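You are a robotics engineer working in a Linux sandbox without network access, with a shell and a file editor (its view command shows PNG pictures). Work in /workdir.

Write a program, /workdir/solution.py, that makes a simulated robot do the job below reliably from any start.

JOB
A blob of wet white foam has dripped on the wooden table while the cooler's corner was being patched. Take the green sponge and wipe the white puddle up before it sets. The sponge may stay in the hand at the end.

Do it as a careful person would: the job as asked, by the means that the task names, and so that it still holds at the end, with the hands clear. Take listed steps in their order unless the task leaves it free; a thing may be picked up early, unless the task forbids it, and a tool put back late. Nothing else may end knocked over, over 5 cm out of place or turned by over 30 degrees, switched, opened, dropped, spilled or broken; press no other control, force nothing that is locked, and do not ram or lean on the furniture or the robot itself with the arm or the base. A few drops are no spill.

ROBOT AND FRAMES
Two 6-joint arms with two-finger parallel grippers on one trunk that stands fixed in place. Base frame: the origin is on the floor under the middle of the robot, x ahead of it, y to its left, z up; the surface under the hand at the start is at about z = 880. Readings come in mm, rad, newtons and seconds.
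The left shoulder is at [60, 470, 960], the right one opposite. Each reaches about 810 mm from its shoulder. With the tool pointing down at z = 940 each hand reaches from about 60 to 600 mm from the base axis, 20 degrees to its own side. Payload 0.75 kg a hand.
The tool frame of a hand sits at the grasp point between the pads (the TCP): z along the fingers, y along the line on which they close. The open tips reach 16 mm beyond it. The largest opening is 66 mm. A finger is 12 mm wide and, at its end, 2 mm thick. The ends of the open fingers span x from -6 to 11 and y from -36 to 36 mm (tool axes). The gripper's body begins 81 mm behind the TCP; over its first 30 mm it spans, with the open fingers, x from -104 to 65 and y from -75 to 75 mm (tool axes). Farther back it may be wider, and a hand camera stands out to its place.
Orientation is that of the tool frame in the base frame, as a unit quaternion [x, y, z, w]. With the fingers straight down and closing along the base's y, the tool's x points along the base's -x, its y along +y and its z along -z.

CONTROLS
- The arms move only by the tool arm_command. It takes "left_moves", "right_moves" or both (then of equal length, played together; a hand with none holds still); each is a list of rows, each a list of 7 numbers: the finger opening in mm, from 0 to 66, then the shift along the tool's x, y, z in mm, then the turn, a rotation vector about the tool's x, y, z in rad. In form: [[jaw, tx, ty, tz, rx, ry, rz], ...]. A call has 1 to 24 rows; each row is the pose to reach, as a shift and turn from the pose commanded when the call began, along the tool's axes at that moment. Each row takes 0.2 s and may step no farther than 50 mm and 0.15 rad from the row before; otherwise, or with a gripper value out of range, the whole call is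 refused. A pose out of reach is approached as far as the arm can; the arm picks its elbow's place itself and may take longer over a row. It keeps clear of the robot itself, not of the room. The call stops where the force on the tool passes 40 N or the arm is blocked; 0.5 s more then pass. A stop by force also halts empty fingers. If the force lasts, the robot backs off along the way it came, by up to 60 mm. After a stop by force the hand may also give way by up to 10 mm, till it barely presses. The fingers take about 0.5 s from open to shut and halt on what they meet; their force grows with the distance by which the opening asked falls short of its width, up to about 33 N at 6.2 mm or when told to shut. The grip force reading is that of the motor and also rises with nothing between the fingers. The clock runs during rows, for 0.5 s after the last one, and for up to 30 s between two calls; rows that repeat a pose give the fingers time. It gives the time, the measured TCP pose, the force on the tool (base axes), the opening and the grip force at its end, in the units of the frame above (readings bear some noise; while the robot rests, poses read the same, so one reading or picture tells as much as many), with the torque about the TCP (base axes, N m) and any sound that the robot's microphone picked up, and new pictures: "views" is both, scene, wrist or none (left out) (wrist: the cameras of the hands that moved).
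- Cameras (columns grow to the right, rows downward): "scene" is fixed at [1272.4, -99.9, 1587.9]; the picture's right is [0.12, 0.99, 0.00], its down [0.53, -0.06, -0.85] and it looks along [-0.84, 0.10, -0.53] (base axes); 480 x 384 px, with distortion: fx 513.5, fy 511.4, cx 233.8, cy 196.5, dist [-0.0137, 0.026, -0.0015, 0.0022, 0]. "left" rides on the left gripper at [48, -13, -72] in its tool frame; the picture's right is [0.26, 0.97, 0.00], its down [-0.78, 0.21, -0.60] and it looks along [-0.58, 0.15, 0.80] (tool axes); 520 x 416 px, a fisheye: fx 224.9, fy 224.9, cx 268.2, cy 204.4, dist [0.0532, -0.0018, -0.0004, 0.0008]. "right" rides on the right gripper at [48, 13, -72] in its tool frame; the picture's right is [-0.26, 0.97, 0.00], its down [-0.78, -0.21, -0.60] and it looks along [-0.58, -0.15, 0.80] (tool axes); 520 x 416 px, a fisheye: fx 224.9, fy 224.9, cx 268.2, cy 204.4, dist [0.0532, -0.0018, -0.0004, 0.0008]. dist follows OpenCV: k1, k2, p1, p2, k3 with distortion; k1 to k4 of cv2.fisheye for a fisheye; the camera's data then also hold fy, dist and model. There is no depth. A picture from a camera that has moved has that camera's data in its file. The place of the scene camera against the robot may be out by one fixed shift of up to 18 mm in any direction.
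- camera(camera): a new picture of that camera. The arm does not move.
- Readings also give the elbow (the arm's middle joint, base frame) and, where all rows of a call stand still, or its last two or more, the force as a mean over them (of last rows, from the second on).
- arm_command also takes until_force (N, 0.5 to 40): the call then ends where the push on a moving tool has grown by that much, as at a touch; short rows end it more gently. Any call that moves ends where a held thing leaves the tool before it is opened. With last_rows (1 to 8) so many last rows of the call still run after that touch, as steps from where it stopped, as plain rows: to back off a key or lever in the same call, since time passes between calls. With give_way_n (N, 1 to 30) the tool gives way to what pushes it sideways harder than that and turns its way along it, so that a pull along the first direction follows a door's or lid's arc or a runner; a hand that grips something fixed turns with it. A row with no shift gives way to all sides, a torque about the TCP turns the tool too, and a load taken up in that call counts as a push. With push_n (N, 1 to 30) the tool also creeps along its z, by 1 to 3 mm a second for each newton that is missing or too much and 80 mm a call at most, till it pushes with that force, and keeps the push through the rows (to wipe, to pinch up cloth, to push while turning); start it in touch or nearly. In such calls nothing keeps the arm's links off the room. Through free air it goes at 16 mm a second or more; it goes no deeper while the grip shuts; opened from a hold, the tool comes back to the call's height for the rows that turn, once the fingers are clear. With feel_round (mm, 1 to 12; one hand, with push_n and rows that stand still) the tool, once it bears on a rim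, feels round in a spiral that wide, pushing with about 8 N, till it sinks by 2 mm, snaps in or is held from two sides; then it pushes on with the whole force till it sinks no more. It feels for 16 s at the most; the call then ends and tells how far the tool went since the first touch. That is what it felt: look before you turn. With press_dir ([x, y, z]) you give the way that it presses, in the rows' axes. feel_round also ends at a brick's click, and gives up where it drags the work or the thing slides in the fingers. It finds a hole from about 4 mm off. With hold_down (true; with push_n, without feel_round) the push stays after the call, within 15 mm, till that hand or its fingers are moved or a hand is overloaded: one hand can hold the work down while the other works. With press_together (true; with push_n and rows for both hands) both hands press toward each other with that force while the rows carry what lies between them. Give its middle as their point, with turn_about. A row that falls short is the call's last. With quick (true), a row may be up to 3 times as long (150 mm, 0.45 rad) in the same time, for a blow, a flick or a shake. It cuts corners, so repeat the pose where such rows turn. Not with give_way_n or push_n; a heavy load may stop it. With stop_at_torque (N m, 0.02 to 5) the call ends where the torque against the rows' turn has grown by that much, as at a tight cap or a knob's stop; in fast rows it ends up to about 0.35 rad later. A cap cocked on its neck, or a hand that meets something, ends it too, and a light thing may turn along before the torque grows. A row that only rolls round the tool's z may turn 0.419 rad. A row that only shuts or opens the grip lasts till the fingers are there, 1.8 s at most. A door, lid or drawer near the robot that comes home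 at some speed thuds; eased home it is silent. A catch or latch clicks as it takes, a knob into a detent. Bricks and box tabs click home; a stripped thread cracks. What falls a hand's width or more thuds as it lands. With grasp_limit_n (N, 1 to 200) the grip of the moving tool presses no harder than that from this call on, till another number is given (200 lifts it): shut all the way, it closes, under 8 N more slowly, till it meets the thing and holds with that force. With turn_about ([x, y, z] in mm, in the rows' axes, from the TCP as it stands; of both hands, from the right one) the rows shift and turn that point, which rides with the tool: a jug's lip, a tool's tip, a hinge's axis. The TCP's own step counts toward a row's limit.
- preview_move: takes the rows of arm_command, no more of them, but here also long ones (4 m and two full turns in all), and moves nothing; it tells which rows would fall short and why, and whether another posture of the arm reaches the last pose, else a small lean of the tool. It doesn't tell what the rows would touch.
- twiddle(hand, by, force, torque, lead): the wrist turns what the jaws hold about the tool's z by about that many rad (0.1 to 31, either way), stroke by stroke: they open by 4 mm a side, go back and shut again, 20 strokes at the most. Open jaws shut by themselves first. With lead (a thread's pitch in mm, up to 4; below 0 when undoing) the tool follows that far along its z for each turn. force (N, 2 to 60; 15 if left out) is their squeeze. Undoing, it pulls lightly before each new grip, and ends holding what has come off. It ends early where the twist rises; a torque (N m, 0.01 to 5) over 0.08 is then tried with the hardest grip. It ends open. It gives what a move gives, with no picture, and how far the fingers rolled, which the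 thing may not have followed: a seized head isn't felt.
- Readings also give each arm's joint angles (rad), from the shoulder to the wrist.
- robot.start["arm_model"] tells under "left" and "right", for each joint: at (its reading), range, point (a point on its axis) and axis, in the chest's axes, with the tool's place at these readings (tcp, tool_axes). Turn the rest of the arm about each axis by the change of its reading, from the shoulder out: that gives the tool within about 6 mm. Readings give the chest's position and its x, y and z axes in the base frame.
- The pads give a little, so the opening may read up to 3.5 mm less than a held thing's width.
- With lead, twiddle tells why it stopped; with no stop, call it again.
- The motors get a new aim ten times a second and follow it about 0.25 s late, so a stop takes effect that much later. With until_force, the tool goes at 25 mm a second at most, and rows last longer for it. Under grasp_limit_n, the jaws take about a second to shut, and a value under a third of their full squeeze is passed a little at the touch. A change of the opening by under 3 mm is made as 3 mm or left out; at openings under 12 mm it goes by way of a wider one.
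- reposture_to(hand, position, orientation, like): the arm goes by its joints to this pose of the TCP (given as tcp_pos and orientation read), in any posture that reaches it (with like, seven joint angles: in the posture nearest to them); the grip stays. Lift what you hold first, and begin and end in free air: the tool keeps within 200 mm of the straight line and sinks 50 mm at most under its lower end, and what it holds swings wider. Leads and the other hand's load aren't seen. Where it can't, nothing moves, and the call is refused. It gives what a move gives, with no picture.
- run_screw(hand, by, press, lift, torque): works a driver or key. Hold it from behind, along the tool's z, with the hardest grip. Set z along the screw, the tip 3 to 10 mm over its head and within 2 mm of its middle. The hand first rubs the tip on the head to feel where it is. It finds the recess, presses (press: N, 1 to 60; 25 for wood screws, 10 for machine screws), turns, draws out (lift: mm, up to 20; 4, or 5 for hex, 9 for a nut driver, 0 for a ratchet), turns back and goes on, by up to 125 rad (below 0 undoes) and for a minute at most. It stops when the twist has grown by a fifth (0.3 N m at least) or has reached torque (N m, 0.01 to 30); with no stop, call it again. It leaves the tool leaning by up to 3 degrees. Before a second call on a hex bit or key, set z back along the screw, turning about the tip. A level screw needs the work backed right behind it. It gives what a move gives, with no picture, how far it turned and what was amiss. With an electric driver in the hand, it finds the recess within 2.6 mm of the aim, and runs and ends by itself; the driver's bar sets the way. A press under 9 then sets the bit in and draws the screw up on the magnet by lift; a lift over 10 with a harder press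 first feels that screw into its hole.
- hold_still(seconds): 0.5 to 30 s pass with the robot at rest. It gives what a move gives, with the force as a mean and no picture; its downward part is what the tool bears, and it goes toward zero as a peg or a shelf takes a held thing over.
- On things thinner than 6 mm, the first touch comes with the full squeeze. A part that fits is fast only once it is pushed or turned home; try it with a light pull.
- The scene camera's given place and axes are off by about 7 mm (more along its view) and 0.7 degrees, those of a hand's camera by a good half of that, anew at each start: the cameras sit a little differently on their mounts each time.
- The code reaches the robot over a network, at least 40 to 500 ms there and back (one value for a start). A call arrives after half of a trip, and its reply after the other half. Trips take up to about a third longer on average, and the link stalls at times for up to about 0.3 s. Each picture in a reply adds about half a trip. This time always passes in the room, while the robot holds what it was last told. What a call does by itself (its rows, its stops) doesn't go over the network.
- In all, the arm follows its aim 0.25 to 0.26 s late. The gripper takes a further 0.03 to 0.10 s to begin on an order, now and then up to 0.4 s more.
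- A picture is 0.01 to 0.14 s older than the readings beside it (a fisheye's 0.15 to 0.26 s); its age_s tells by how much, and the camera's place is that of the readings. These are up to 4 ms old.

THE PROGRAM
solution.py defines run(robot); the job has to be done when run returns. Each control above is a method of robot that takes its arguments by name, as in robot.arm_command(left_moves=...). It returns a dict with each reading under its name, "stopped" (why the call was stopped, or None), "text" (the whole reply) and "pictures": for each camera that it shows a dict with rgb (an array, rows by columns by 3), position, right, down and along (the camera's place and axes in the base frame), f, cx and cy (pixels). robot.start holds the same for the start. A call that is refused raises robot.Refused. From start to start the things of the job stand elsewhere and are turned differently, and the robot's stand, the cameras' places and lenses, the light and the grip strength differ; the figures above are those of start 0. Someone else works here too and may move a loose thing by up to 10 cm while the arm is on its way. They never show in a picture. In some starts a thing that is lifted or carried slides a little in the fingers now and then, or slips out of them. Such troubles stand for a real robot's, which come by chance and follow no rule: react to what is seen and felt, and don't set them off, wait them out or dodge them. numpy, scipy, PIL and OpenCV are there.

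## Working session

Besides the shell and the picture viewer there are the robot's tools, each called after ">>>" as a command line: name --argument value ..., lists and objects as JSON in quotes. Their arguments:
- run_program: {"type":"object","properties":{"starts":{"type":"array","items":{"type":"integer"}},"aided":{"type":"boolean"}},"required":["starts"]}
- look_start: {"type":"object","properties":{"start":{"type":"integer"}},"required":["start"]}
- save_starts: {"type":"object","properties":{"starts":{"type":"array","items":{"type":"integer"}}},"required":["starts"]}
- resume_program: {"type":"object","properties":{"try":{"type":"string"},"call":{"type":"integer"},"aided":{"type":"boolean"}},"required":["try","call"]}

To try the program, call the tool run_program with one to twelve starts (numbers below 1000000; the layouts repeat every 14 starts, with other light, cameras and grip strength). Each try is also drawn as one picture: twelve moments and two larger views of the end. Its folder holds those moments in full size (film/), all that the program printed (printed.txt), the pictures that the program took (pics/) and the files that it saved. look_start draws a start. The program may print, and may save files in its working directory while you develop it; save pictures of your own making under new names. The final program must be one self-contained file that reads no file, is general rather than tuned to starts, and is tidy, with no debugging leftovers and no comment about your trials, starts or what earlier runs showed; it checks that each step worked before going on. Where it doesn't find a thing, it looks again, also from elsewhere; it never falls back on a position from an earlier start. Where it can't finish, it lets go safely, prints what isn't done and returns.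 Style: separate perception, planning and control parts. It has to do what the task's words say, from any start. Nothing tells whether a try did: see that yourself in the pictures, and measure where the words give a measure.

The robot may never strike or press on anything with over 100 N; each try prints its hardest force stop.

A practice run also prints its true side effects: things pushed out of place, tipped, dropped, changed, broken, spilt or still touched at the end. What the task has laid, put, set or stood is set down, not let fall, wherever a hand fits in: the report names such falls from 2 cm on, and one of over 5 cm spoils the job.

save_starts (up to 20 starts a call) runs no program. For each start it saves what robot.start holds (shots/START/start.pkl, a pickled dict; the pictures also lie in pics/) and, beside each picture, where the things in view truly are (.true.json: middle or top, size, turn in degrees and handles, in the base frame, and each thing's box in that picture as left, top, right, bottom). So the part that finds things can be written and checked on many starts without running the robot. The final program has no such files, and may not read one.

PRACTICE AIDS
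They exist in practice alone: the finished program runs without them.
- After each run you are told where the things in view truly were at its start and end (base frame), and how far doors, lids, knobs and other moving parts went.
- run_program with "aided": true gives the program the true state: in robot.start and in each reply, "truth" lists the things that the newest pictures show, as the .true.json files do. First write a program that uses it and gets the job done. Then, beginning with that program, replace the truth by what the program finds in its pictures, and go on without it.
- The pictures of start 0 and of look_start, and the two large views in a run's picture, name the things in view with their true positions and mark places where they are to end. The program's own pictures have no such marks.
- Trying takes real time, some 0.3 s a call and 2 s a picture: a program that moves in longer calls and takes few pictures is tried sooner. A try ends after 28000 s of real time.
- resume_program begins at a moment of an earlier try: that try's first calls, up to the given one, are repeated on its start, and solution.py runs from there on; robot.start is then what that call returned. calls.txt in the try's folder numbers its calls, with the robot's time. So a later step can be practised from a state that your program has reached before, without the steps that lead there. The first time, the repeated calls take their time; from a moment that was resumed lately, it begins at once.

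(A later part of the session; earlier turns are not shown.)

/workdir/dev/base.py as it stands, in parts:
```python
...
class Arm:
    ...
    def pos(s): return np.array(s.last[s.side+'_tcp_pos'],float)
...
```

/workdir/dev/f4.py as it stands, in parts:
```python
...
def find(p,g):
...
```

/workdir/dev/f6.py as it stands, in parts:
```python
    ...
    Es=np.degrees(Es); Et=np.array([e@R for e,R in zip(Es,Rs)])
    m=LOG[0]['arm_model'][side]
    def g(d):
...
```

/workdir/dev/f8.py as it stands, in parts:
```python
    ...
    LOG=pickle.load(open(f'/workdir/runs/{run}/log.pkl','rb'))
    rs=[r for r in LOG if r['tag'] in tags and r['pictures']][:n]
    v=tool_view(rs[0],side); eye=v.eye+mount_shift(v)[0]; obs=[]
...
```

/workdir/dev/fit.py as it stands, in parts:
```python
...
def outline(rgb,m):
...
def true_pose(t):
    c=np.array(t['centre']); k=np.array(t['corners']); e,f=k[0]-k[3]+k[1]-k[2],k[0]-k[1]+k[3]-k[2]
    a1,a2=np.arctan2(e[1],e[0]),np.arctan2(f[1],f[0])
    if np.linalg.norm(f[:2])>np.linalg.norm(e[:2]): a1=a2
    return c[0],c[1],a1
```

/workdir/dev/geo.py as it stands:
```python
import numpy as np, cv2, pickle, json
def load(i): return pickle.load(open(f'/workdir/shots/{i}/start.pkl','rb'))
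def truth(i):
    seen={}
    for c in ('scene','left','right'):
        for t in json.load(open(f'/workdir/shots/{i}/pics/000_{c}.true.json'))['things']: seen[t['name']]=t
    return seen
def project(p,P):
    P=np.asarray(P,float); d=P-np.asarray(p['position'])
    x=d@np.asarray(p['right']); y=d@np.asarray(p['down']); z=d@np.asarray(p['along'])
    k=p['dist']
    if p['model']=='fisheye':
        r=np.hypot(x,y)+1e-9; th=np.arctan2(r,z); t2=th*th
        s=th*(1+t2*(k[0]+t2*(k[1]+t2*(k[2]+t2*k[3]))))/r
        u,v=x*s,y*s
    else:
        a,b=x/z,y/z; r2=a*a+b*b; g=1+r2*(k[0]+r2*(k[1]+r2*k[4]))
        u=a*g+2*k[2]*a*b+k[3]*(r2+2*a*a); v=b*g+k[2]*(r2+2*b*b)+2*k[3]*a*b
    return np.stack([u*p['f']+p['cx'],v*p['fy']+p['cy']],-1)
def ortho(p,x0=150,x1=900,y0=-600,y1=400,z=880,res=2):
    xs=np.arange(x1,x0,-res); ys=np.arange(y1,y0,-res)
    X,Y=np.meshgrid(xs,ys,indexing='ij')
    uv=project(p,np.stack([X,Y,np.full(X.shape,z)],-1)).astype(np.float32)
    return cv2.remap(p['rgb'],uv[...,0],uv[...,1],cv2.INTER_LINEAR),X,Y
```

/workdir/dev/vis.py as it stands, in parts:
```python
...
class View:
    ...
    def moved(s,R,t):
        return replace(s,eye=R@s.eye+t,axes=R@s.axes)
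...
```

View /workdir/pics/m.png

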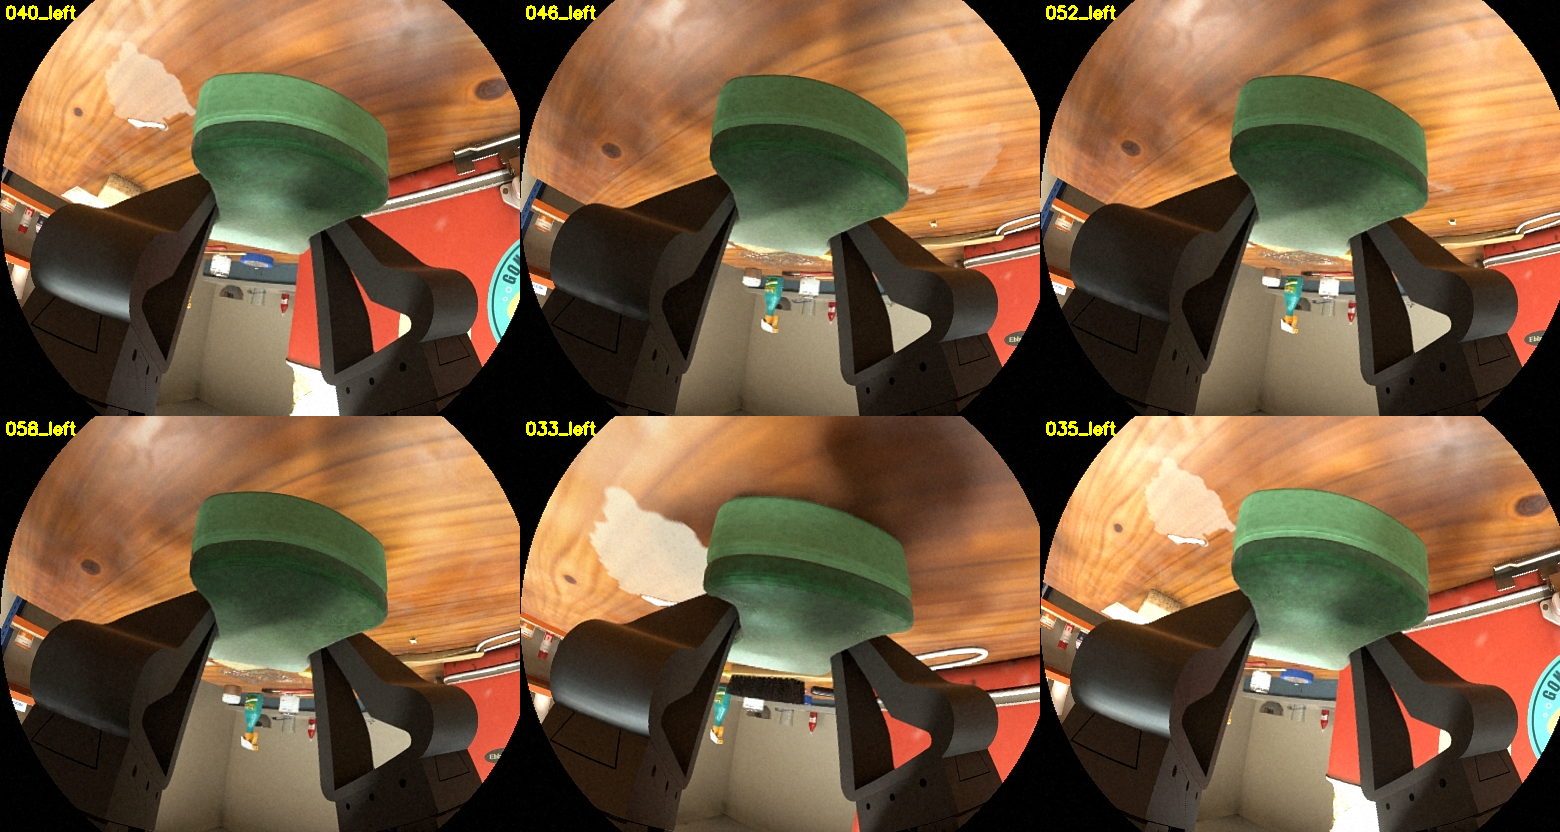

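```bash
mkdir -p /workdir/dev && cat > /workdir/dev/main.py <<'EOF'
"""Wipe the white foam puddle off the wooden table with the green sponge.

The puddle lies too far out for a hand that points straight down, so the sponge
is taken with a leaning hand. If the arm that can wipe cannot take the sponge as
it lies, the sponge is first set down where it can.

Lengths are in mm and angles in rad, in the base frame unless said otherwise.
"""
from dataclasses import dataclass, replace

import cv2
import numpy as np
from scipy import ndimage
from scipy.optimize import least_squares
from scipy.spatial.transform import Rotation

UP = np.array([0.0, 0.0, 1.0])
LEVEL = Rotation.identity()
TABLE_Z = 880.0

SPONGE_SIZE = np.array([95.6, 64.6, 29.6])  # the box that bounds its outline
SPONGE_Z = TABLE_Z + 17.0                   # the height of that box's middle
FINGERTIPS = np.array([3.0, 0.0, 16.0])     # the point between them, tool frame
JAW_OPEN, JAW_GRIP = 66.0, 35.0


class Setback(Exception):
    """A step did not work, but may be tried again."""


class Failure(Exception):
    """The job cannot be finished."""


# ------------------------------------------------------------------ geometry

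@dataclass
class Pose:
    pos: np.ndarray
    rot: Rotation

    def shifted(self, shift):
        return Pose(self.pos + shift, self.rot)

    def at_height(self, z):
        return self.shifted((z - self.pos[2]) * UP)


def wrap(angle):
    return (angle + np.pi) % (2 * np.pi) - np.pi


def unit(vectors):
    return vectors / (np.linalg.norm(vectors, axis=-1, keepdims=True) + 1e-12)


def flat_distance(a, b):
    return np.linalg.norm((a - b)[..., :2], axis=-1)


def direction(heading):
    return np.stack([np.cos(heading), np.sin(heading), np.zeros_like(heading)], -1)


def yawed(heading):
    return Rotation.from_rotvec(heading * UP)


def tool_rotation(heading, lean):
    """Fingers leaning from straight down toward the heading, closing across it."""
    return Rotation.from_euler("ZY", [heading, np.pi - lean])


def tilt_rotation(tilt):
    return Rotation.from_rotvec([tilt[0], tilt[1], 0.0])


# ---------------------------------------------------------------- perception

CELL = 2.0
TABLE = np.stack(np.meshgrid(np.arange(140, 800, CELL), np.arange(-600, 600, CELL),
                             [TABLE_Z], indexing="ij"), -1)[:, :, 0]


@dataclass
class View:
    """A picture together with the camera that took it."""
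    rgb: np.ndarray
    eye: np.ndarray
    axes: np.ndarray
    focal: np.ndarray
    centre: np.ndarray
    dist: np.ndarray
    fisheye: bool

    @classmethod
    def of(cls, picture):
        axes = np.column_stack([picture[key] for key in ("right", "down", "along")])
        return cls(np.asarray(picture["rgb"], np.uint8), np.array(picture["position"], float),
                   Rotation.from_matrix(axes).as_matrix(),
                   np.array([picture["f"], picture["fy"]]),
                   np.array([picture["cx"], picture["cy"]]),
                   np.array(picture["dist"], float), picture["model"] == "fisheye")

    def placed(self, pose):
        """The view, given in the frame of a pose, in the frame around it."""
        return replace(self, eye=pose.pos + pose.rot.apply(self.eye),
                       axes=pose.rot.as_matrix() @ self.axes)

    def _distort(self, flat):
        k = self.dist
        r2 = (flat ** 2).sum(-1, keepdims=True)
        if self.fisheye:
            return flat * (1 + r2 * (k[0] + r2 * (k[1] + r2 * (k[2] + r2 * k[3]))))
        tangential = k[[3, 2]]
        radial = 1 + r2 * (k[0] + r2 * (k[1] + r2 * k[4]))
        return flat * (radial + 2 * (flat @ tangential)[..., None]) + r2 * tangential

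    def project(self, points):
        local = (points - self.eye) @ self.axes
        side, depth = local[..., :2], local[..., 2:]
        if self.fisheye:
            flat = unit(side) * np.arctan2(np.linalg.norm(side, axis=-1, keepdims=True), depth)
        else:
            flat = side / np.maximum(depth, 1.0)
        return self._distort(flat) * self.focal + self.centre

    def rays(self, pixels):
        seen = (pixels - self.centre) / self.focal
        flat = seen
        for _ in range(15):
            flat = flat + seen - self._distort(flat)
        radius = np.linalg.norm(flat, axis=-1, keepdims=True)
        angle = radius if self.fisheye else np.arctan(radius)
        return np.concatenate([unit(flat) * np.sin(angle), np.cos(angle)], -1) @ self.axes.T

    def table_colours(self):
        """Hue, saturation and value at each cell of TABLE; black out of view."""
        pixels = self.project(TABLE).clip(-10, 1e4).astype(np.float32)
        top = cv2.remap(cv2.GaussianBlur(self.rgb, (0, 0), 0.7), pixels, None, cv2.INTER_LINEAR)
        return np.moveaxis(cv2.cvtColor(top, cv2.COLOR_RGB2HSV).astype(float), -1, 0)


def on_plane(eye, ray, z):
    return eye + ray * (z - eye[2]) / min(ray[2], -1e-3)


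def sample(image, pixels):
    return ndimage.map_coordinates(image, [pixels[..., 1], pixels[..., 0]], order=1)


def grown(mask, by):
    """A mask over TABLE, widened by so many mm."""
    return cv2.distanceTransform((~mask).astype(np.uint8), cv2.DIST_L2, 5) * CELL <= by


def is_wood(hue, saturation, value):
    return (hue >= 3) & (hue <= 24) & (saturation > 85) & (value > 60)


def is_green(rgb):
    red, green, blue = np.moveaxis(cv2.GaussianBlur(rgb.astype(np.float32), (0, 0), 0.8), -1, 0)
    return ndimage.binary_opening((green - np.maximum(red, blue)) / (green + 12) > 0.06,
                                  np.ones((3, 3)))


def finger_edges():
    """Points on the outline of the open fingertips and its way there, tool frame."""
    edges = (([13.7, 43.5, -9], [8.4, 33.5, 16], np.linspace(0.06, 0.94, 10)),
             ([8.4, 33, 16], [-1.8, 33, 16], np.linspace(0.15, 0.85, 6)),
             ([-1.8, 33, 16], [-6.4, 33, -9], np.linspace(0.06, 0.94, 10)))
    points, ways = [], []
    for sign in (-1, 1):
        for first, last, shares in edges:
            first, last = np.array([first, last]) * [1, sign, 1]
            points += [first + share * (last - first) for share in shares]
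            ways += [-sign * unit(last - first)] * len(shares)
    return np.array(points), np.array(ways)


def locate_eye(view):
    """Where a hand's camera truly sits, told by the open fingers; tool frame."""
    light = cv2.GaussianBlur(view.rgb[..., :2].max(-1).astype(np.float32), (0, 0), 0.7)
    points, ways = finger_edges()
    along = unit(view.project(points + ways) - view.project(points))
    outward = along[:, ::-1] * [1, -1]

    span = np.arange(-14.0, 14.1)
    shifts = np.stack(np.meshgrid(span, span, span[::2]), -1).reshape(-1, 3)
    pixels, log = view.project(points - shifts[:, None]), np.log(light + 25)
    contrast = sample(log, pixels + 2.5 * outward) - sample(log, pixels - 2.5 * outward)
    shift = shifts[contrast.clip(-0.3, 0.8).mean(1).argmax()]

    steps = np.arange(-4, 4.01, 0.25)
    for _ in range(2):
        pixels = view.project(points - shift)
        profiles = sample(light, pixels[:, None] + outward[:, None] * steps[:, None])
        dark, bright = profiles[:, :4].mean(1), profiles[:, -4:].mean(1)
        finger = ((bright[:, None] - profiles) / (bright - dark + 1e-6)[:, None]).clip(0, 1)
        edges = pixels + outward * (0.25 * finger.sum(1) - 4.125)[:, None]
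        clear = bright > 1.5 * dark + 10
        shift = least_squares(
            lambda s: np.r_[((view.project(points - s) - edges) * outward).sum(1)[clear], 0.05 * s],
            shift, loss="soft_l1", f_scale=0.4).x
    return view.eye + shift if clear.mean() >= 0.9 else None


@dataclass
class Sponge:
    centre: np.ndarray
    yaw: float          # of its long axis
    tilt: np.ndarray    # how far the camera that saw it leans from its readings
    misfit: float = 0.0  # pixels between the outline seen and that of the box


def sponge_hull():
    """Points that span the sponge, a box with rounded corners, about its middle."""
    radius, bevel = 8.1, 0.7
    half = SPONGE_SIZE / 2
    points = []
    for quarter, signs in enumerate(((1, 1), (-1, 1), (-1, -1), (1, -1))):
        corner = np.append((half[:2] - radius) * signs, 0.0)
        arc = direction((quarter + np.linspace(0, 1, 5)) * np.pi / 2)
        for z in (-1, 1):
            points += [corner + radius * arc + z * (half[2] - bevel) * UP,
                       corner + (radius - bevel) * arc + z * half[2] * UP]
    return np.concatenate(points)


SPONGE_HULL = sponge_hull()


def outline_rays(view, blob):
    """Rays through the edge of a green blob, save where something dark hides it."""
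    contours = cv2.findContours(blob.astype(np.uint8), cv2.RETR_EXTERNAL, cv2.CHAIN_APPROX_NONE)[0]
    edge = ndimage.gaussian_filter1d(max(contours, key=len)[:, 0].astype(float), 1.5, 0, mode="wrap")
    outward = unit(ndimage.gaussian_filter1d(edge, 3, 0, order=1, mode="wrap"))[:, ::-1] * [-1, 1]
    outward *= np.sign(((edge - edge.mean(0)) * outward).sum())

    pixels = edge[:, None] + outward[:, None] * np.arange(-4, 4.01, 0.25)[:, None]
    red, green = (sample(view.rgb[..., c].astype(float), pixels) for c in (0, 1))
    profiles = ndimage.gaussian_filter1d(green - red, 1.5, 0, mode="wrap")
    inner, outer = profiles[:, 2:7].mean(1)[:, None], profiles[:, -5:].mean(1)[:, None]
    inside = ((profiles - outer) / (inner - outer + 1e-6)).clip(0, 1)[:, 6:-3]
    edge = edge + outward * (0.25 * inside.sum(1) - 2.625)[:, None]

    red, green = red[:, -5:].mean(1), green[:, -5:].mean(1)
    free = ((red > 55) & (red > 1.35 * green)) | (red > 130)
    return view.rays(edge[free][::2])


def outline_gaps(eye, rays, hull):
    """How far each ray passes outside the outline of a convex body, in rad."""
    axis = unit(rays.mean(0))
    across = unit(np.cross(axis, [0.3, 0.5, 0.8]))
    frame = np.column_stack([across, np.cross(axis, across), axis])
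    seen, body = ((v @ frame)[:, :2] / (v @ axis)[:, None] for v in (rays, hull - eye))
    corners = body[cv2.convexHull(1000 * body.astype(np.float32), returnPoints=False)[:, 0]]
    normals = unit(np.roll(corners, -1, 0) - corners)[:, ::-1] * [1, -1]
    return (seen @ normals.T - (corners * normals).sum(1)).max(1)


def fit_sponge(view, pivot, rays, guess):
    """Fit the box to an outline. A hand's camera may lean about the pivot, its TCP."""
    slack = np.array([0.03, 0.03, 10.0] if view.fisheye else [1e-4, 1e-4, 0.1])

    def residuals(x):
        lean = tilt_rotation(x[:2]).as_matrix()
        hull = SPONGE_HULL @ yawed(x[5]).as_matrix().T + x[2:5]
        gaps = outline_gaps(pivot + lean @ (view.eye - pivot), rays @ lean.T, hull)
        return np.r_[view.focal[0] * gaps, np.r_[x[:2] - guess.tilt, x[4] - SPONGE_Z] / slack]

    fit = least_squares(residuals, np.r_[guess.tilt, guess.centre, guess.yaw], max_nfev=40,
                        x_scale=[0.01, 0.01, 1, 1, 1, 0.01], loss="soft_l1", f_scale=0.5)
    return Sponge(fit.x[2:5], fit.x[5], fit.x[:2], np.sqrt(np.mean(fit.fun[:-3] ** 2)))


def find_sponge(view, pivot, guess=None):
    """The sponge lying flat on the table, or None."""
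    labels, _ = ndimage.label(is_green(view.rgb))
    areas = np.bincount(labels.ravel())[1:]
    for index in np.argsort(-areas)[:4]:
        blob = labels == index + 1
        ray = view.rays(np.array(ndimage.center_of_mass(blob))[::-1])
        centre = on_plane(view.eye, ray, SPONGE_Z)
        face = areas[index] * (np.linalg.norm(centre - view.eye) / view.focal[0]) ** 2
        if not (1200 < face < 14000 and 120 < centre[0] < 800 and abs(centre[1]) < 650):
            continue
        rays = outline_rays(view, blob)
        if len(rays) < 15:
            continue
        guesses = [guess] if guess else [Sponge(centre, yaw, np.zeros(2))
                                         for yaw in np.arange(4) * np.pi / 4]
        sponge = min((fit_sponge(view, pivot, rays, g) for g in guesses), key=lambda s: s.misfit)
        if (sponge.misfit < 1.2 and np.linalg.norm(sponge.tilt) < 0.16
                and abs(sponge.centre[2] - SPONGE_Z) < 28):
            return sponge
    return None


@dataclass
class Puddle:
    centre: np.ndarray
    radius: float
    contrast: float     # how clearly its rim stands out from the wood


def find_puddle(view):
    """The clearest compact white blob with a sharp rim and wood all round, or None."""
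    hue, saturation, value = view.table_colours()
    wood = is_wood(hue, saturation, value)
    paleness = np.where(value > 100, 255 - saturation, 0)
    rim_contrast = ndimage.grey_dilation(paleness, 7) - ndimage.grey_erosion(paleness, 7)
    found = []
    for limit in (25, 40, 55, 70):
        labels, _ = ndimage.label(ndimage.binary_opening(paleness > 255 - limit, iterations=2))
        areas = np.bincount(labels.ravel()) * CELL ** 2
        for label in np.flatnonzero((areas > 1500) & (areas < 14000)):
            blob = labels == label
            cells = TABLE[blob]
            narrow, wide = 2 * np.sqrt(np.linalg.eigvalsh(np.cov(cells[:, :2].T)))
            if wide > 2.2 * narrow or areas[label] < 0.9 * np.pi * narrow * wide:
                continue
            around = grown(blob, 22) & ~grown(blob, 10)
            rim = grown(blob, CELL) & ~blob
            contrast = np.percentile(rim_contrast[rim], 25)
            if (wood[around].mean() > 0.65 and (value[around] > 60).mean() > 0.9 and contrast > 35
                    and value[blob].mean() > 0.95 * np.median(value[around])):
                found.append(Puddle(cells.mean(0), wide, contrast))
    return max(found, key=lambda puddle: puddle.contrast, default=None)


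def intersect_sightings(sightings):
    """A spot on the table and the hand's tilt, from (TCP, eye, spot as seen) at two ranges."""
    def residuals(x):
        lean = tilt_rotation(x[2:])
        errors = [lean.apply(unit(spot - eye)) - unit([*x[:2], TABLE_Z] - tcp - lean.apply(eye - tcp))
                  for tcp, eye, spot in sightings]
        return np.r_[np.ravel(errors) / 0.008, x[2:] / 0.06]

    x = least_squares(residuals, np.r_[sightings[-1][2][:2], 0, 0], x_scale=[1, 1, 0.01, 0.01]).x
    return np.r_[x[:2], TABLE_Z], x[2:]


def table_clearance(views):
    """For each cell of TABLE, how far the bare wood reaches round it; the sponge aside."""
    bare = np.zeros(TABLE.shape[:2], bool)
    for view in views:
        hue, saturation, value = view.table_colours()
        green = (hue > 40) & (hue < 85) & (saturation > 50) & (value > 25)
        bare |= green | (is_wood(hue, saturation, value) & (saturation > 115) & (value > 90))
    bare = ~grown(~grown(bare, 12), 12)
    return ndimage.distance_transform_edt(np.pad(bare, 1))[1:-1, 1:-1] * CELL


def find_leftovers(views, puddle):
    """The cells near the puddle that no view shows as clean wood.

    Foam is pale from every side, while a gleam on the table moves with the camera.
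    """
    near = flat_distance(TABLE, puddle.centre) < puddle.radius + 30
    pale, clean = np.zeros_like(near), np.zeros_like(near)
    for view in views:
        hue, saturation, value = view.table_colours()
        wood = is_wood(hue, saturation, value)
        usual = np.median(saturation[wood]) if wood.any() else 150
        foam = (saturation < 0.62 * usual) & (value > 110) & ~((hue > 35) & (hue < 90) & (saturation > 35))
        pale |= foam
        clean |= wood & ~grown(foam, 8)
    unseen = ~(clean | grown(pale, 8)) & (flat_distance(TABLE, puddle.centre) < puddle.radius)
    return TABLE[(pale & ~clean & near) | ndimage.binary_opening(unseen, iterations=4)]


# ------------------------------------------------------------------ planning

WIPING_LEANS = np.radians([30, 35, 40])
STEEPEST_LEAN = np.radians(45)
PORTER_LEANS = np.radians([20, 30, 10, 40])
GOOD_MARGIN, LEAST_MARGIN = 28.0, 12.0
GRIP_Z = TABLE_Z + 24.0     # the TCP's height while the held sponge rests on the table
CARRY_HEIGHT = 58.0
LANE, STROKE = 18.0, 54.0


class Arm:
    """The reach of one arm."""

    def __init__(self, start, side):
        model = start["arm_model"][side]
        shoulder, elbow, wrist = np.array(model["point"])[[1, 3, 5]]
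        self.side = side
        self.shoulder = start["chest position"] + shoulder @ np.array(start["chest axes"])
        self.upper_arm = np.linalg.norm(elbow - shoulder)
        self.forearm = np.linalg.norm(wrist - elbow)
        self.hand = np.linalg.norm(model["tcp"] - wrist)

    def bearing(self, points):
        offset = points - self.shoulder
        return np.arctan2(offset[..., 1], offset[..., 0])

    def margin(self, tcp, heading, lean):
        """About how many mm a pose lies within the arm's easy reach."""
        fingers = direction(heading) * np.sin(lean) - UP * np.cos(lean)
        wrist = tcp - self.hand * fingers
        span = np.linalg.norm(wrist - self.shoulder, axis=-1)
        cosine = (self.forearm ** 2 + span ** 2 - self.upper_arm ** 2) / (2 * self.forearm * span)
        slope = np.arcsin((wrist - self.shoulder)[..., 2] / span) - np.arccos(cosine.clip(-1, 1))
        twist = wrap(heading - self.bearing(wrist))
        bend = np.arccos(np.cos(slope) * np.sin(lean) * np.cos(twist) - np.sin(slope) * np.cos(lean))
        return np.min([self.upper_arm + self.forearm - span, span - 220,
                       200 * (bend - 0.25), 100 * (2.2 - np.abs(twist))], axis=0)

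    def grasp_margin(self, centre, heading, lean):
        """The margin for taking or leaving the sponge, and for lifting it there."""
        tcp = centre * [1, 1, 0] - 12 * direction(heading)
        return np.minimum(self.margin(tcp + (GRIP_Z - 15) * UP, heading, lean),
                          self.margin(tcp + (GRIP_Z + CARRY_HEIGHT) * UP, heading, lean))

    def wiping_leans(self, puddle, needed):
        """The leans at which the arm can wipe the whole puddle, the least first."""
        heading = self.bearing(puddle.centre)
        farthest = puddle.centre + (LANE + 4) * direction(heading)
        leans = WIPING_LEANS if needed >= GOOD_MARGIN else [*WIPING_LEANS, STEEPEST_LEAN]
        return [lean for lean in leans if self.grasp_margin(farthest, heading, lean) >= needed]

    def path(self, start, goal, step):
        """Poses from one to the other that keep the wrist on a straight line."""
        wrists, angles = [], []
        for pose in (start, goal):
            heading, roll, pitch = pose.rot.as_euler("ZXY")
            bearing = self.bearing(pose.pos)
            angles.append([bearing + wrap(heading - bearing), roll, pitch % (2 * np.pi)])
            wrists.append(pose.pos - pose.rot.apply(self.hand * UP))
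        count = max(1, int(np.linalg.norm(goal.pos - start.pos) / step))
        while True:
            turns = Rotation.from_euler("ZXY", np.linspace(*angles, count + 1))
            places = np.linspace(*wrists, count + 1) + turns.apply(self.hand * UP)
            if (np.linalg.norm(np.diff(places, axis=0), axis=1).max() <= step
                    and (turns[1:] * turns[:-1].inv()).magnitude().max() <= 0.13):
                return [Pose(places[k], turns[k]) for k in range(1, count + 1)]
            count += 1

    def rest_pose(self):
        return Pose(self.shoulder + [240, -0.08 * self.shoulder[1], 120], tool_rotation(0, 0))

    def lookouts(self):
        """High poses from which the hand's camera sees the table in front of the arm."""
        inward = -np.sign(self.shoulder[1])
        for turn, radius, lean in ((0.85, 420, 0.3), (0.5, 420, 0.3), (1.15, 450, 0.2),
                                   (0.85, 520, 0.35), (0.0, 340, 0.1)):
            yield Pose(self.shoulder + radius * direction(inward * turn) + 110 * UP,
                       tool_rotation(inward * turn, lean))


@dataclass
class Grasp:
    arm: Arm
    heading: float
    lean: float


def find_grasp(arms, sponge, leans, needed):
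    """A grasp along the sponge at the first of the leans that has the margin, or None."""
    for lean in leans:
        grasps = [Grasp(arm, sponge.yaw + turn, lean) for arm in arms for turn in (0, np.pi)]
        margins = [g.arm.grasp_margin(sponge.centre, g.heading, lean) for g in grasps]
        if max(margins) >= needed:
            return grasps[np.argmax(margins)]
    return None


def usable_leans(arm, puddle):
    return arm.wiping_leans(puddle, GOOD_MARGIN) or arm.wiping_leans(puddle, LEAST_MARGIN)[-1:]


def choose_wiper(arms, sponge, puddle):
    """An arm that can both take the sponge and wipe, else the one nearer the puddle."""
    arms = sorted(arms, key=lambda arm: flat_distance(arm.shoulder, puddle.centre))
    for arm in arms:
        if find_grasp([arm], sponge, arm.wiping_leans(puddle, GOOD_MARGIN), GOOD_MARGIN):
            return arm
    return arms[0]


def choose_grasp(arms, wiper, sponge, leans):
    """A grasp fit for wiping, else any by which the sponge can be moved."""
    for needed in (GOOD_MARGIN, LEAST_MARGIN):
        grasp = (find_grasp([wiper], sponge, leans, needed)
                 or find_grasp(arms, sponge, PORTER_LEANS, needed))
        if grasp:
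            return grasp
    raise Failure("the sponge lies out of reach")


def choose_handover(grasp, wiper, wiping_lean, puddle, clearance):
    """A bare spot, and a heading, at which to leave the sponge for the wiping arm."""
    spots, room = TABLE[::5, ::5].reshape(-1, 3), clearance[::5, ::5].ravel()
    room = np.minimum(room, flat_distance(spots, puddle.centre) - puddle.radius)
    spots, room = spots[room > 60], room[room > 60]
    options = []
    for heading in np.radians(np.arange(-180.0, 180, 10)) if len(spots) else ():
        taking = np.maximum(wiper.grasp_margin(spots, heading, wiping_lean),
                            wiper.grasp_margin(spots, heading + np.pi, wiping_lean))
        margin = np.minimum(taking, grasp.arm.grasp_margin(spots, heading, grasp.lean))
        score = (np.minimum(np.minimum(margin - GOOD_MARGIN, room - 70), 50)
                 - 0.02 * flat_distance(spots, puddle.centre) - 2 * abs(wrap(heading - grasp.heading)))
        best = score.argmax()
        if margin[best] >= GOOD_MARGIN:
            options.append((score[best], spots[best], heading))
    if not options:
        raise Failure("there is no bare spot at which to hand the sponge over")
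    return max(options, key=lambda option: option[0])[1:]


def wiping_strokes(centre, heading):
    """The ends of strokes across the heading, in three overlapping lanes."""
    lanes = (0, 0, 1, 1, -1, -1, 0, 0, 1, 1, -1, -1)
    frame = yawed(heading)
    for number, lane in enumerate(lanes):
        half = (STROKE - 8 * abs(lane)) * (-1) ** number
        yield [centre + frame.apply([lane * LANE, end, 0]) for end in (-half, half)]


# ------------------------------------------------------------------- control

class Hand:
    """Moves one hand and keeps what is known of it."""

    def __init__(self, robot, side):
        self.robot, self.side = robot, side
        self.arm = Arm(robot.start, side)
        self.reply = robot.start
        self.aim = self.pose        # the pose last commanded
        self.jaw = JAW_OPEN
        self.eyes = []              # where the camera was found to sit, tool frame
        self.grasp = None           # how the sponge is held
        self.load = None            # the middle of the held sponge, tool frame

    @property
    def pose(self):
        return Pose(np.array(self.reply[f"{self.side}_tcp_pos"], float),
                    Rotation.from_quat(self.reply[f"{self.side}_orientation"]))

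    @property
    def squeezing(self):
        return (self.reply[f"{self.side}_grip_force"] > 2.0
                and self.reply[f"{self.side}_opening"] > self.jaw + 0.4)

    def follow(self, poses, look=False):
        """Pass through the poses; tells whether the hand got through unstopped."""
        poses = poses + poses[-1:] * look
        for first in range(0, len(poses), 24):
            part, back = poses[first:first + 24], self.aim.rot.inv()
            rows = [[self.jaw, *back.apply(pose.pos - self.aim.pos).tolist(),
                     *(back * pose.rot).as_rotvec().tolist()] for pose in part]
            options = {"views": "wrist"} if look and first + 24 >= len(poses) else {}
            self.reply = self.robot.arm_command(**{f"{self.side}_moves": rows}, **options)
            if self.reply["stopped"] or any("out of reach" in key for key in self.reply):
                self.aim = self.pose
                return False
            self.aim = part[-1]
        return True

    def try_move(self, goal, step=35.0, look=False):
        return self.follow(self.arm.path(self.aim, goal, step), look)

    def move(self, goal, step=35.0, look=False):
        through = self.try_move(goal, step, look)
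        self.check_grip()
        if not through:
            raise Setback(f"the {self.side} hand was stopped: {self.reply['stopped'] or 'out of reach'}")

    def check_grip(self):
        if self.grasp and not self.squeezing:
            raise Setback("the sponge has left the fingers")

    def set_jaw(self, opening):
        self.jaw = opening
        aim = self.aim
        for _ in range(3):
            if self.follow(self.arm.path(self.aim, aim, 20.0) + [aim] * 2):
                return

    def tool_view(self):
        """The newest picture, with its camera in the tool frame."""
        pose = self.pose
        back = pose.rot.inv()
        view = View.of(self.reply["pictures"][self.side]).placed(Pose(-back.apply(pose.pos), back))
        if len(self.eyes) < 3 and self.reply[f"{self.side}_opening"] > JAW_OPEN - 0.5:
            eye = locate_eye(view)
            if eye is not None:
                self.eyes.append(eye)
        return replace(view, eye=np.median(self.eyes, axis=0)) if self.eyes else view

    def view(self, tilt=(0.0, 0.0)):
        pose = self.pose
        return self.tool_view().placed(Pose(pose.pos, tilt_rotation(tilt) * pose.rot))

    def sight_sponge(self, guess=None):
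        return find_sponge(self.view(), self.pose.pos, guess)

    def shows_load(self):
        """Whether the newest picture shows the sponge between the fingers."""
        view = self.tool_view()
        pixels = view.project(FINGERTIPS + np.mgrid[0:1, -10:11:4, -6:7:3].reshape(3, -1).T)
        return sample(is_green(view.rgb).astype(float), pixels).mean() > 0.6

    def over(self, spot, rot, z):
        """The pose at that height which puts the held sponge over a spot."""
        return Pose(spot - rot.apply(self.load), rot).at_height(z)

    def press_down(self, squeeze):
        """Lower the held sponge until the table keeps the hand that many mm above its aim."""
        self.move(self.aim.at_height(GRIP_Z + 14), step=15.0)
        friction = self.pose.pos[2] - self.aim.pos[2]
        while self.pose.pos[2] - self.aim.pos[2] < friction + squeeze:
            if self.aim.pos[2] < GRIP_Z - 50:
                raise Setback("the sponge does not meet the table")
            self.move(self.aim.shifted(-max(7.0, self.pose.pos[2] - GRIP_Z - 6) * UP), step=10.0)

    def rise(self, height):
        self.try_move(self.aim.at_height(max(self.aim.pos[2], GRIP_Z + height)), step=18.0)

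    def put_down(self):
        self.press_down(2.0)
        self.grasp = None
        self.set_jaw(JAW_OPEN)
        self.rise(90.0)


class Job:
    """The steps of the job, each checked before the next."""

    def __init__(self, robot):
        self.robot = robot
        self.hands = {side: Hand(robot, side) for side in ("left", "right")}
        self.arms = [hand.arm for hand in self.hands.values()]
        self.overview = [View.of(robot.start["pictures"]["scene"]),
                         *(hand.view() for hand in self.hands.values())]
        self.sponge = self.puddle = self.wiper = None
        self.wiping_tilt = np.zeros(2)

    def do(self):
        self.sponge = self.search("sponge", lambda view: find_sponge(view, view.eye), self.overview)
        self.puddle = self.search("puddle", find_puddle, self.overview)
        surveyed, target, rounds = False, None, 0
        for _ in range(16):
            try:
                carrier = next((hand for hand in self.hands.values() if hand.grasp), None)
                if not surveyed:
                    self.survey()
                    surveyed, target = True, self.puddle.centre
                elif carrier is None:
                    self.pick_up()
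                elif carrier is not self.wiper or carrier.grasp.lean not in self.leans:
                    self.hand_over(carrier)
                else:
                    self.wipe(target, 10.0 + 3.0 * rounds)
                    leftovers = self.inspect()
                    if len(leftovers) * CELL ** 2 < 30:
                        return
                    rounds += 1
                    if rounds == 3:
                        raise Failure("the table still looks pale where the puddle was")
                    offset = leftovers.mean(0) - self.puddle.centre
                    target = self.puddle.centre + unit(offset) * min(np.linalg.norm(offset), 14.0)
            except Setback as setback:
                print(f"Trying again: {setback}.")
                self.recover()
        raise Failure("too many setbacks")

    @property
    def leans(self):
        leans = usable_leans(self.wiper.arm, self.puddle)
        if not leans:
            raise Failure("the puddle lies out of reach")
        return leans

    def make_room(self, hand):
        """Take the other hand out of the way."""
        for other in self.hands.values():
            rest = other.arm.rest_pose()
            if other is not hand and flat_distance(other.aim.pos, rest.pos) > 30:
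                other.move(rest, step=45.0)

    def search(self, name, find, views=()):
        """Find a thing in the given views, else in new ones from one place after another."""
        def all_views():
            yield from views
            yield View.of(self.robot.camera(camera="scene")["pictures"]["scene"])
            for hand in self.hands.values():
                self.make_room(hand)
                for pose in hand.arm.lookouts():
                    if hand.try_move(pose, look=True):
                        yield hand.view()
                yield View.of(self.robot.camera(camera="scene")["pictures"]["scene"])

        for view in all_views():
            found = find(view)
            if found:
                return found
        raise Failure(f"the {name} is nowhere to be seen")

    def survey(self):
        """Choose the wiping hand and measure the puddle with its camera."""
        self.wiper = self.hands[choose_wiper(self.arms, self.sponge, self.puddle).side]
        self.measure_puddle()
        if not self.wiper.arm.wiping_leans(self.puddle, GOOD_MARGIN):
            better = self.hands[choose_wiper(self.arms, self.sponge, self.puddle).side]
            if better is not self.wiper:
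                self.wiper = better
                self.measure_puddle()

    def measure_puddle(self):
        """Look at the puddle from far and near on one line of sight, in the wiping posture."""
        hand = self.wiper
        self.make_room(hand)
        heading, lean = hand.arm.bearing(self.puddle.centre), WIPING_LEANS[1]
        rot = tool_rotation(heading, lean)
        sight = tool_rotation(heading, lean + 0.06).apply(UP)
        goal = Pose(self.puddle.centre - 290 * sight - rot.apply([48, 0, -72]), rot)
        sightings = []
        for _ in range(2):
            hand.move(goal, look=True)
            view = hand.view()
            seen = find_puddle(view)
            if seen is None:
                self.puddle = self.search("puddle", find_puddle)
                raise Setback("the puddle is not where it seemed to be")
            sightings.append((hand.pose.pos, view.eye, seen.centre))
            goal = hand.aim.shifted(seen.centre - 135 * unit(seen.centre - view.eye) - view.eye)
        centre, self.wiping_tilt = intersect_sightings(sightings)
        self.puddle = replace(seen, centre=centre)

    def pick_up(self):
        grasp = self.approach()
        hand = self.hands[grasp.arm.side]
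        self.straddle(hand, grasp)
        pose = hand.pose
        hand.load = (tilt_rotation(self.sponge.tilt) * pose.rot).inv().apply(self.sponge.centre - pose.pos)
        hand.set_jaw(JAW_GRIP)
        hand.grasp = grasp
        hand.check_grip()
        hand.move(hand.aim.at_height(pose.pos[2] + CARRY_HEIGHT), step=18.0, look=True)
        if not hand.shows_load():
            raise Setback("the sponge is not between the fingers")

    def approach(self):
        """Hover behind the sponge and look at it, until a grasp holds for what is seen."""
        for _ in range(4):
            grasp = choose_grasp(self.arms, self.wiper.arm, self.sponge, self.leans)
            hand = self.hands[grasp.arm.side]
            self.make_room(hand)
            spot = self.sponge.centre * [1, 1, 0] + (GRIP_Z + 85) * UP
            spot -= 45 * direction(hand.arm.bearing(spot))
            hand.move(Pose(spot - 20 * direction(grasp.heading), tool_rotation(grasp.heading, grasp.lean)),
                      look=True)
            expected, seen = self.sponge, hand.sight_sponge()
            self.sponge = seen or self.search("sponge", lambda view: find_sponge(view, view.eye))
            if seen:
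                seen.yaw = grasp.heading + wrap(2 * (seen.yaw - grasp.heading)) / 2
                if (flat_distance(seen.centre, expected.centre) < 55 and abs(seen.yaw - grasp.heading) < 0.3
                        and hand.arm.grasp_margin(seen.centre, seen.yaw, grasp.lean) >= LEAST_MARGIN):
                    return replace(grasp, heading=seen.yaw)
        raise Setback("the sponge does not stay where it was seen")

    def straddle(self, hand, grasp):
        """Bring the open fingers down on both sides of the sponge, which they barely clear."""
        for height in (48.0, 32.0, 19.0):
            self.steer(hand, grasp, height, turn=True)
        for tolerance in (0.8, 0.9, 1.0, 1.2, 1.4, 1.6, 1.8):
            offset, twist = self.steer(hand, grasp, 8.0, turn=False)
            if abs(offset[1]) < tolerance and abs(twist) < 0.05 and offset[2] < 13:
                break
        else:
            raise Setback("the fingers do not line up with the sponge")
        above = self.sponge
        for height in (-6.0, -21.0, -21.0):
            offset, _ = self.steer(hand, grasp, height, turn=False)
            if (self.sponge.misfit > above.misfit + 0.6 or abs(offset[1]) > 3.0
                    or np.linalg.norm(self.sponge.tilt - above.tilt) > 0.045):
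                raise Setback("a finger has caught on the sponge")
            if offset[2] < -17:
                return
        raise Setback("the fingers do not get down beside the sponge")

    def steer(self, hand, grasp, height, turn):
        """Move the fingertips to a height over the sponge's top, and look again.

        Gives their offset from the middle of that top, in the sponge's axes, and their twist.
        """
        def errors():
            pose, sponge = hand.pose, self.sponge
            true = tilt_rotation(sponge.tilt) * pose.rot
            tips = pose.pos + true.apply(FINGERTIPS) - sponge.centre - SPONGE_SIZE[2] / 2 * UP
            return yawed(-sponge.yaw).apply(tips), tool_rotation(sponge.yaw, grasp.lean) * true.inv()

        offset, swing = errors()
        if abs(swing.as_rotvec()[2]) < 0.04 and not (turn and swing.magnitude() > 0.025):
            swing = LEVEL
        shift = yawed(self.sponge.yaw).apply([-6.0, 0.0, height] - offset)
        hand.move(Pose(hand.aim.pos + shift, swing * hand.aim.rot), step=12.0 + max(0.0, height - 35), look=True)
        seen = hand.sight_sponge(self.sponge)
        if seen is None or flat_distance(seen.centre, self.sponge.centre) > 15:
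            raise Setback("the sponge is not where it was")
        self.sponge = seen
        offset, swing = errors()
        return offset, swing.as_rotvec()[2]

    def hand_over(self, hand):
        """Set the sponge down where the wiping hand can take it."""
        spot, heading = choose_handover(hand.grasp, self.wiper.arm, self.leans[0], self.puddle,
                                        table_clearance(self.overview))
        rot = tilt_rotation(self.sponge.tilt).inv() * tool_rotation(heading, hand.grasp.lean)
        hand.move(hand.over(spot, rot, GRIP_Z + CARRY_HEIGHT), step=25.0)
        hand.put_down()
        self.sponge = Sponge(spot, heading, np.zeros(2))

    def wiping_rotation(self):
        heading = self.wiper.arm.bearing(self.puddle.centre)
        return heading, tilt_rotation(self.wiping_tilt).inv() * tool_rotation(heading, self.wiper.grasp.lean)

    def wipe(self, centre, squeeze):
        """Rub the sponge to and fro. The soft arm trails its aim, so each stroke aims farther."""
        hand = self.wiper
        heading, rot = self.wiping_rotation()
        strokes = list(wiping_strokes(centre, heading))
        hand.move(hand.over(strokes[0][0], rot, GRIP_Z + CARRY_HEIGHT), step=25.0)
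        hand.press_down(squeeze)
        z, across = hand.aim.pos[2], direction(heading + np.pi / 2)
        leads = [10 * across, -10 * across]
        pitch, cut_short = 0.0, 0
        for number, ends in enumerate(strokes):
            sag = (rot * hand.pose.rot.inv()).as_rotvec() @ across
            pitch = np.clip(pitch + 0.5 * sag, -0.09, 0.09)
            turn = Rotation.from_rotvec(pitch * across) * rot
            start, end = (hand.over(spot, rot, z).pos for spot in ends)
            lead = leads[number % 2]
            first, last = Pose(start + lead, turn), Pose(end + lead, turn)
            through = hand.follow(hand.arm.path(hand.aim, first, 18.0) + hand.arm.path(first, last, 18.0))
            hand.check_grip()
            if through:
                lead += 0.7 * (end - hand.pose.pos) * [1, 1, 0]
                lead *= min(1.0, 28.0 / np.linalg.norm(lead))
            else:
                cut_short += 1
                z += 3.0
                if cut_short > 3:
                    raise Setback("the strokes are stopped again and again")
        hand.move(hand.aim.at_height(GRIP_Z + CARRY_HEIGHT), step=18.0)

    def inspect(self):
        """Look past the sponge at the wiped spot, from either side."""
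        hand = self.wiper
        heading, rot = self.wiping_rotation()
        views = []
        for side in (-1, 1):
            spot = self.puddle.centre + yawed(heading).apply([-20, 125 * side, 0])
            hand.move(hand.over(spot, rot, GRIP_Z + 75), step=30.0, look=True)
            views.append(hand.view(self.wiping_tilt))
        if not hand.shows_load():
            raise Setback("the sponge is not between the fingers")
        return find_leftovers(views, self.puddle)

    def recover(self):
        """Get the hands clear of the table, and open one that has lost the sponge."""
        for hand in self.hands.values():
            lost = hand.pose
            if hand.aim.pos[2] < GRIP_Z + CARRY_HEIGHT - 5:
                hand.rise(CARRY_HEIGHT if hand.grasp else 85.0)
            if hand.grasp and not hand.squeezing:
                closing = lost.rot.apply([0, 1, 0])
                self.sponge = Sponge(lost.pos + lost.rot.apply(hand.load),
                                     np.arctan2(-closing[0], closing[1]), np.zeros(2))
                hand.grasp = None
                hand.set_jaw(JAW_OPEN)

    def let_go(self):
        """Leave the sponge on the table and the hands above it."""
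        for hand in self.hands.values():
            try:
                if hand.grasp and hand.squeezing:
                    hand.put_down()
                else:
                    hand.rise(85.0)
            except (Setback, self.robot.Refused) as trouble:
                print(f"The {hand.side} hand stays as it is: {trouble}.")


def run(robot):
    job = Job(robot)
    try:
        job.do()
        print("The puddle is wiped up; the sponge is still in the hand.")
    except (Failure, Setback, robot.Refused) as reason:
        job.let_go()
        print(f"Not done: the puddle is not known to be wiped up, because {reason}.")
EOF
cat > /workdir/dev/t1.py <<'EOF'
import sys,time; sys.path.insert(0,'/workdir/dev')
from main import *
from geo import load,truth
from fit import true_pose
np.set_printoptions(precision=0,suppress=True)
PUD={0:(597,105),1:(597,55),2:(547,55),4:(547,55),5:(547,55),9:(547,55),11:(547,55),3:(547,5),6:(547,5),8:(547,5),12:(547,5),13:(547,5),7:(497,105),10:(497,5)}
class Rb: pass
for i in range(int(sys.argv[1]),int(sys.argv[2])):
    rb=Rb(); rb.start=load(i); t0=time.time(); job=Job(rb)
    tp=true_pose(truth(i)['sponge']); out=[]
    sp=[find_sponge(v,v.eye) for v in job.overview]; pu=[find_puddle(v) for v in job.overview]
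    for s in sp: out.append('-' if s is None else '%s %.0f %.1f'%(s.centre[:2]-tp[:2],np.degrees(wrap(2*(s.yaw-tp[2]))/2),s.misfit))
    o2=['-' if p is None else '%s r%.0f c%.0f'%(p.centre[:2]-PUD[i%14],p.radius,p.contrast) for p in pu]
    print(i,' | '.join(out),' || ',' | '.join(o2),[len(h.eyes) for h in job.hands.values()],'%.1fs'%(time.time()-t0))
EOF
cd /workdir/dev && python3 t1.py 0 40
```

```text
0 [-33.  23.] 0 0.3 | [-4.  8.] -2 0.2 | -  ||  [-21.  21.] r46 c89 | [-11. -12.] r46 c143 | [ 149. -250.] r70 c79 [1, 1] 0.8s
1 [8. 9.] -0 0.5 | [ 2. -1.] -1 0.1 | [8. 3.] -2 0.2  ||  - | [ 9. -4.] r46 c131 | [ 162. -276.] r67 c42 [1, 1] 0.8s
2 [ 9. 20.] -1 0.3 | [  3. -13.] -2 0.2 | [11. -4.] -1 0.1  ||  - | [ 31. -20.] r49 c110 | [ 112. -262.] r65 c101 [1, 1] 0.8s
3 [8. 4.] -1 0.2 | [ 7. -1.] 3 0.2 | [-7.  9.] 4 0.2  ||  - | [34. 10.] r47 c128 | [ 120. -230.] r65 c92 [1, 1] 0.8s
4 [-11.  -5.] 0 0.6 | [12.  6.] 3 0.1 | [-1. -6.] -2 0.2  ||  - | - | [  84. -259.] r60 c109 [1, 1] 0.8s
5 [13. 21.] -1 0.7 | - | -  ||  [18. 16.] r45 c76 | [ 16. -24.] r49 c138 | - [1, 1] 0.5s
6 [ -6. -25.] 0 0.4 | [  1. -30.] 87 0.2 | -  ||  - | [ 10. -18.] r47 c132 | [ 137. -265.] r60 c124 [1, 1] 0.8s
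7 [-15.   9.] -2 0.7 | [10. -4.] 0 0.2 | [4. 5.] 0 0.1  ||  [-12.   4.] r44 c130 | - | [ 159. -266.] r69 c73 [1, 1] 0.7s
8 [-25.   5.] 0 0.3 | [-1. -4.] -2 0.1 | [10. -4.] -2 0.2  ||  - | - | [ 138. -286.] r70 c79 [1, 1] 0.7s
9 [15. 10.] 1 0.3 | [ 1. -1.] -2 0.1 | -  ||  - | - | [ 173. -281.] r72 c86 [1, 1] 0.7s
10 [-38.  11.] 0 0.3 | - | -  ||  - | [-8.  5.] r44 c151 | - [1, 1] 0.5s
11 [-1.  6.] -1 0.5 | - | [  2. -10.] -1 0.1  ||  [4. 6.] r48 c99 | [-12.  -1.] r45 c144 | - [1, 1] 0.6s
12 [-12.  -5.] 1 0.2 | [ -7. -10.] -2 0.2 | [-3. -4.] -1 0.2  ||  - | [ 44. -10.] r49 c129 | [ 121. -251.] r65 c104 [1, 1] 0.7s
13 [-10. -13.] -1 0.3 | [-9.  1.] 0 0.2 | -  ||  - | - | [  89. -289.] r62 c115 [1, 1] 0.7s
14 [-6. 18.] 1 0.3 | [-6. -1.] -1 0.1 | [10.  7.] 3 0.1  ||  [-3. 19.] r48 c116 | [-14. -12.] r46 c100 | [ 157. -252.] r73 c78 [1, 0] 0.8s
15 [-2.  5.] 0 0.3 | [ 8. -0.] -1 0.2 | [ 3. -6.] -2 0.2  ||  [3. 5.] r44 c113 | [14.  0.] r47 c116 | [ 153. -279.] r70 c84 [1, 1] 0.7s
16 [-23.   0.] -0 0.5 | [  22. -108.] 90 0.2 | [12. -3.] -1 0.2  ||  - | [ 29. -21.] r49 c129 | [ 118. -261.] r64 c78 [1, 1] 0.8s
17 [ 6. -9.] 0 0.6 | [8. 3.] 3 0.2 | [ 8. -2.] 4 0.2  ||  [  6. -11.] r44 c132 | [31. 12.] r47 c142 | [ 125. -230.] r63 c69 [1, 1] 0.7s
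18 [-8. -8.] -0 0.2 | - | -  ||  - | [-2. 17.] r46 c109 | [  66. -255.] r61 c89 [1, 1] 0.8s
19 [-16.  -2.] -0 0.6 | - | -  ||  - | [ 16. -24.] r49 c143 | - [1, 0] 0.5s
20 [-17. -10.] -1 0.4 | [-10.  -6.] -4 0.2 | [ 5. -2.] 0 0.2  ||  [-12. -12.] r45 c112 | [ 12. -18.] r46 c141 | [ 152. -266.] r70 c85 [1, 1] 0.7s
21 [2. 6.] -1 0.5 | [ 7. -4.] -0 0.1 | [6. 5.] -0 0.2  ||  - | - | [ 151. -266.] r69 c78 [1, 1] 0.7s
22 [-4. 24.] -0 0.3 | - | -  ||  - | - | [ 146. -302.] r72 c85 [1, 1] 0.7s
23 [ 11. -10.] 2 0.9 | [ 7. -2.] -1 0.2 | -  ||  [ 12. -15.] r43 c112 | [15. -1.] r46 c152 | [ 167. -276.] r70 c77 [1, 1] 0.8s
24 [2. 6.] -0 0.4 | - | [-1. 11.] 2 0.8  ||  - | - | [ 134. -230.] r66 c95 [1, 1] 0.6s
25 [ 6. -3.] -0 0.5 | - | [ 2. -9.] -1 0.2  ||  - | [-6. -1.] r46 c129 | [ 126. -273.] r66 c88 [1, 1] 0.6s
26 [ 5. -5.] 1 0.3 | [-11. -11.] -2 0.2 | [-6. -0.] 0 0.2  ||  - | [ 47. -11.] r49 c143 | [ 118. -237.] r64 c94 [1, 1] 0.7s
27 [-12.   4.] -0 0.6 | [-7.  1.] 0 0.2 | [16. -2.] -6 0.2  ||  - | - | [ 105. -281.] r63 c88 [1, 1] 0.7s
28 [6. 7.] -2 0.3 | [-6. -2.] -1 0.1 | -  ||  - | [ -9. -12.] r45 c132 | [ 140. -254.] r70 c108 [1, 1] 0.7s
29 [-8. -7.] -0 0.1 | [ 17. -96.] 89 0.2 | [ 5. -5.] -3 0.2  ||  - | [ 8. -6.] r45 c94 | [ 18. -33.] r39 c100 [1, 1] 0.8s
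30 [1. 7.] -1 0.6 | [ 5. -9.] -3 0.2 | -  ||  - | [ 32. -18.] r48 c129 | [ 121. -254.] r64 c78 [1, 1] 0.7s
31 [-14.   3.] 1 0.3 | [9. 0.] 3 0.2 | [-10.   5.] 4 0.2  ||  [-9. -1.] r46 c117 | [28. 11.] r46 c135 | [ 124. -230.] r63 c81 [1, 1] 0.8s
32 [10.  6.] 0 0.4 | [12.  3.] 3 0.1 | [-16.  -2.] -2 0.3  ||  - | - | [  75. -254.] r60 c78 [1, 1] 0.7s
33 [ -9. -41.] 0 0.8 | - | -  ||  - | [ 13. -27.] r48 c136 | - [1, 1] 0.5s
34 [-10.   5.] -0 0.4 | - | [ 6. -5.] -0 0.2  ||  - | [ 14. -21.] r48 c140 | [ 153. -275.] r71 c95 [1, 1] 0.7s
35 [-3. -5.] -0 0.4 | [ 5. -9.] 1 0.2 | -  ||  [  0. -10.] r45 c117 | [15. -6.] r48 c150 | [ 146. -272.] r69 c82 [1, 1] 0.7s
36 [-21.  -7.] -0 0.8 | [-2. -4.] -1 0.1 | [  8. -12.] -1 0.2  ||  - | - | [  8. -29.] r44 c95 [1, 1] 0.7s
37 [ -3. -10.] -0 0.4 | [3. 1.] -2 0.1 | -  ||  - | - | [ 179. -277.] r71 c69 [1, 1] 0.8s
38 [5. 3.] 1 0.4 | - | -  ||  - | [-7.  3.] r44 c141 | [ 143. -233.] r67 c75 [1, 1] 0.7s
39 [-5.  2.] -2 0.5 | - | -  ||  [-0. -2.] r45 c80 | [-8.  0.] r46 c141 | - [1, 0] 0.5s
```

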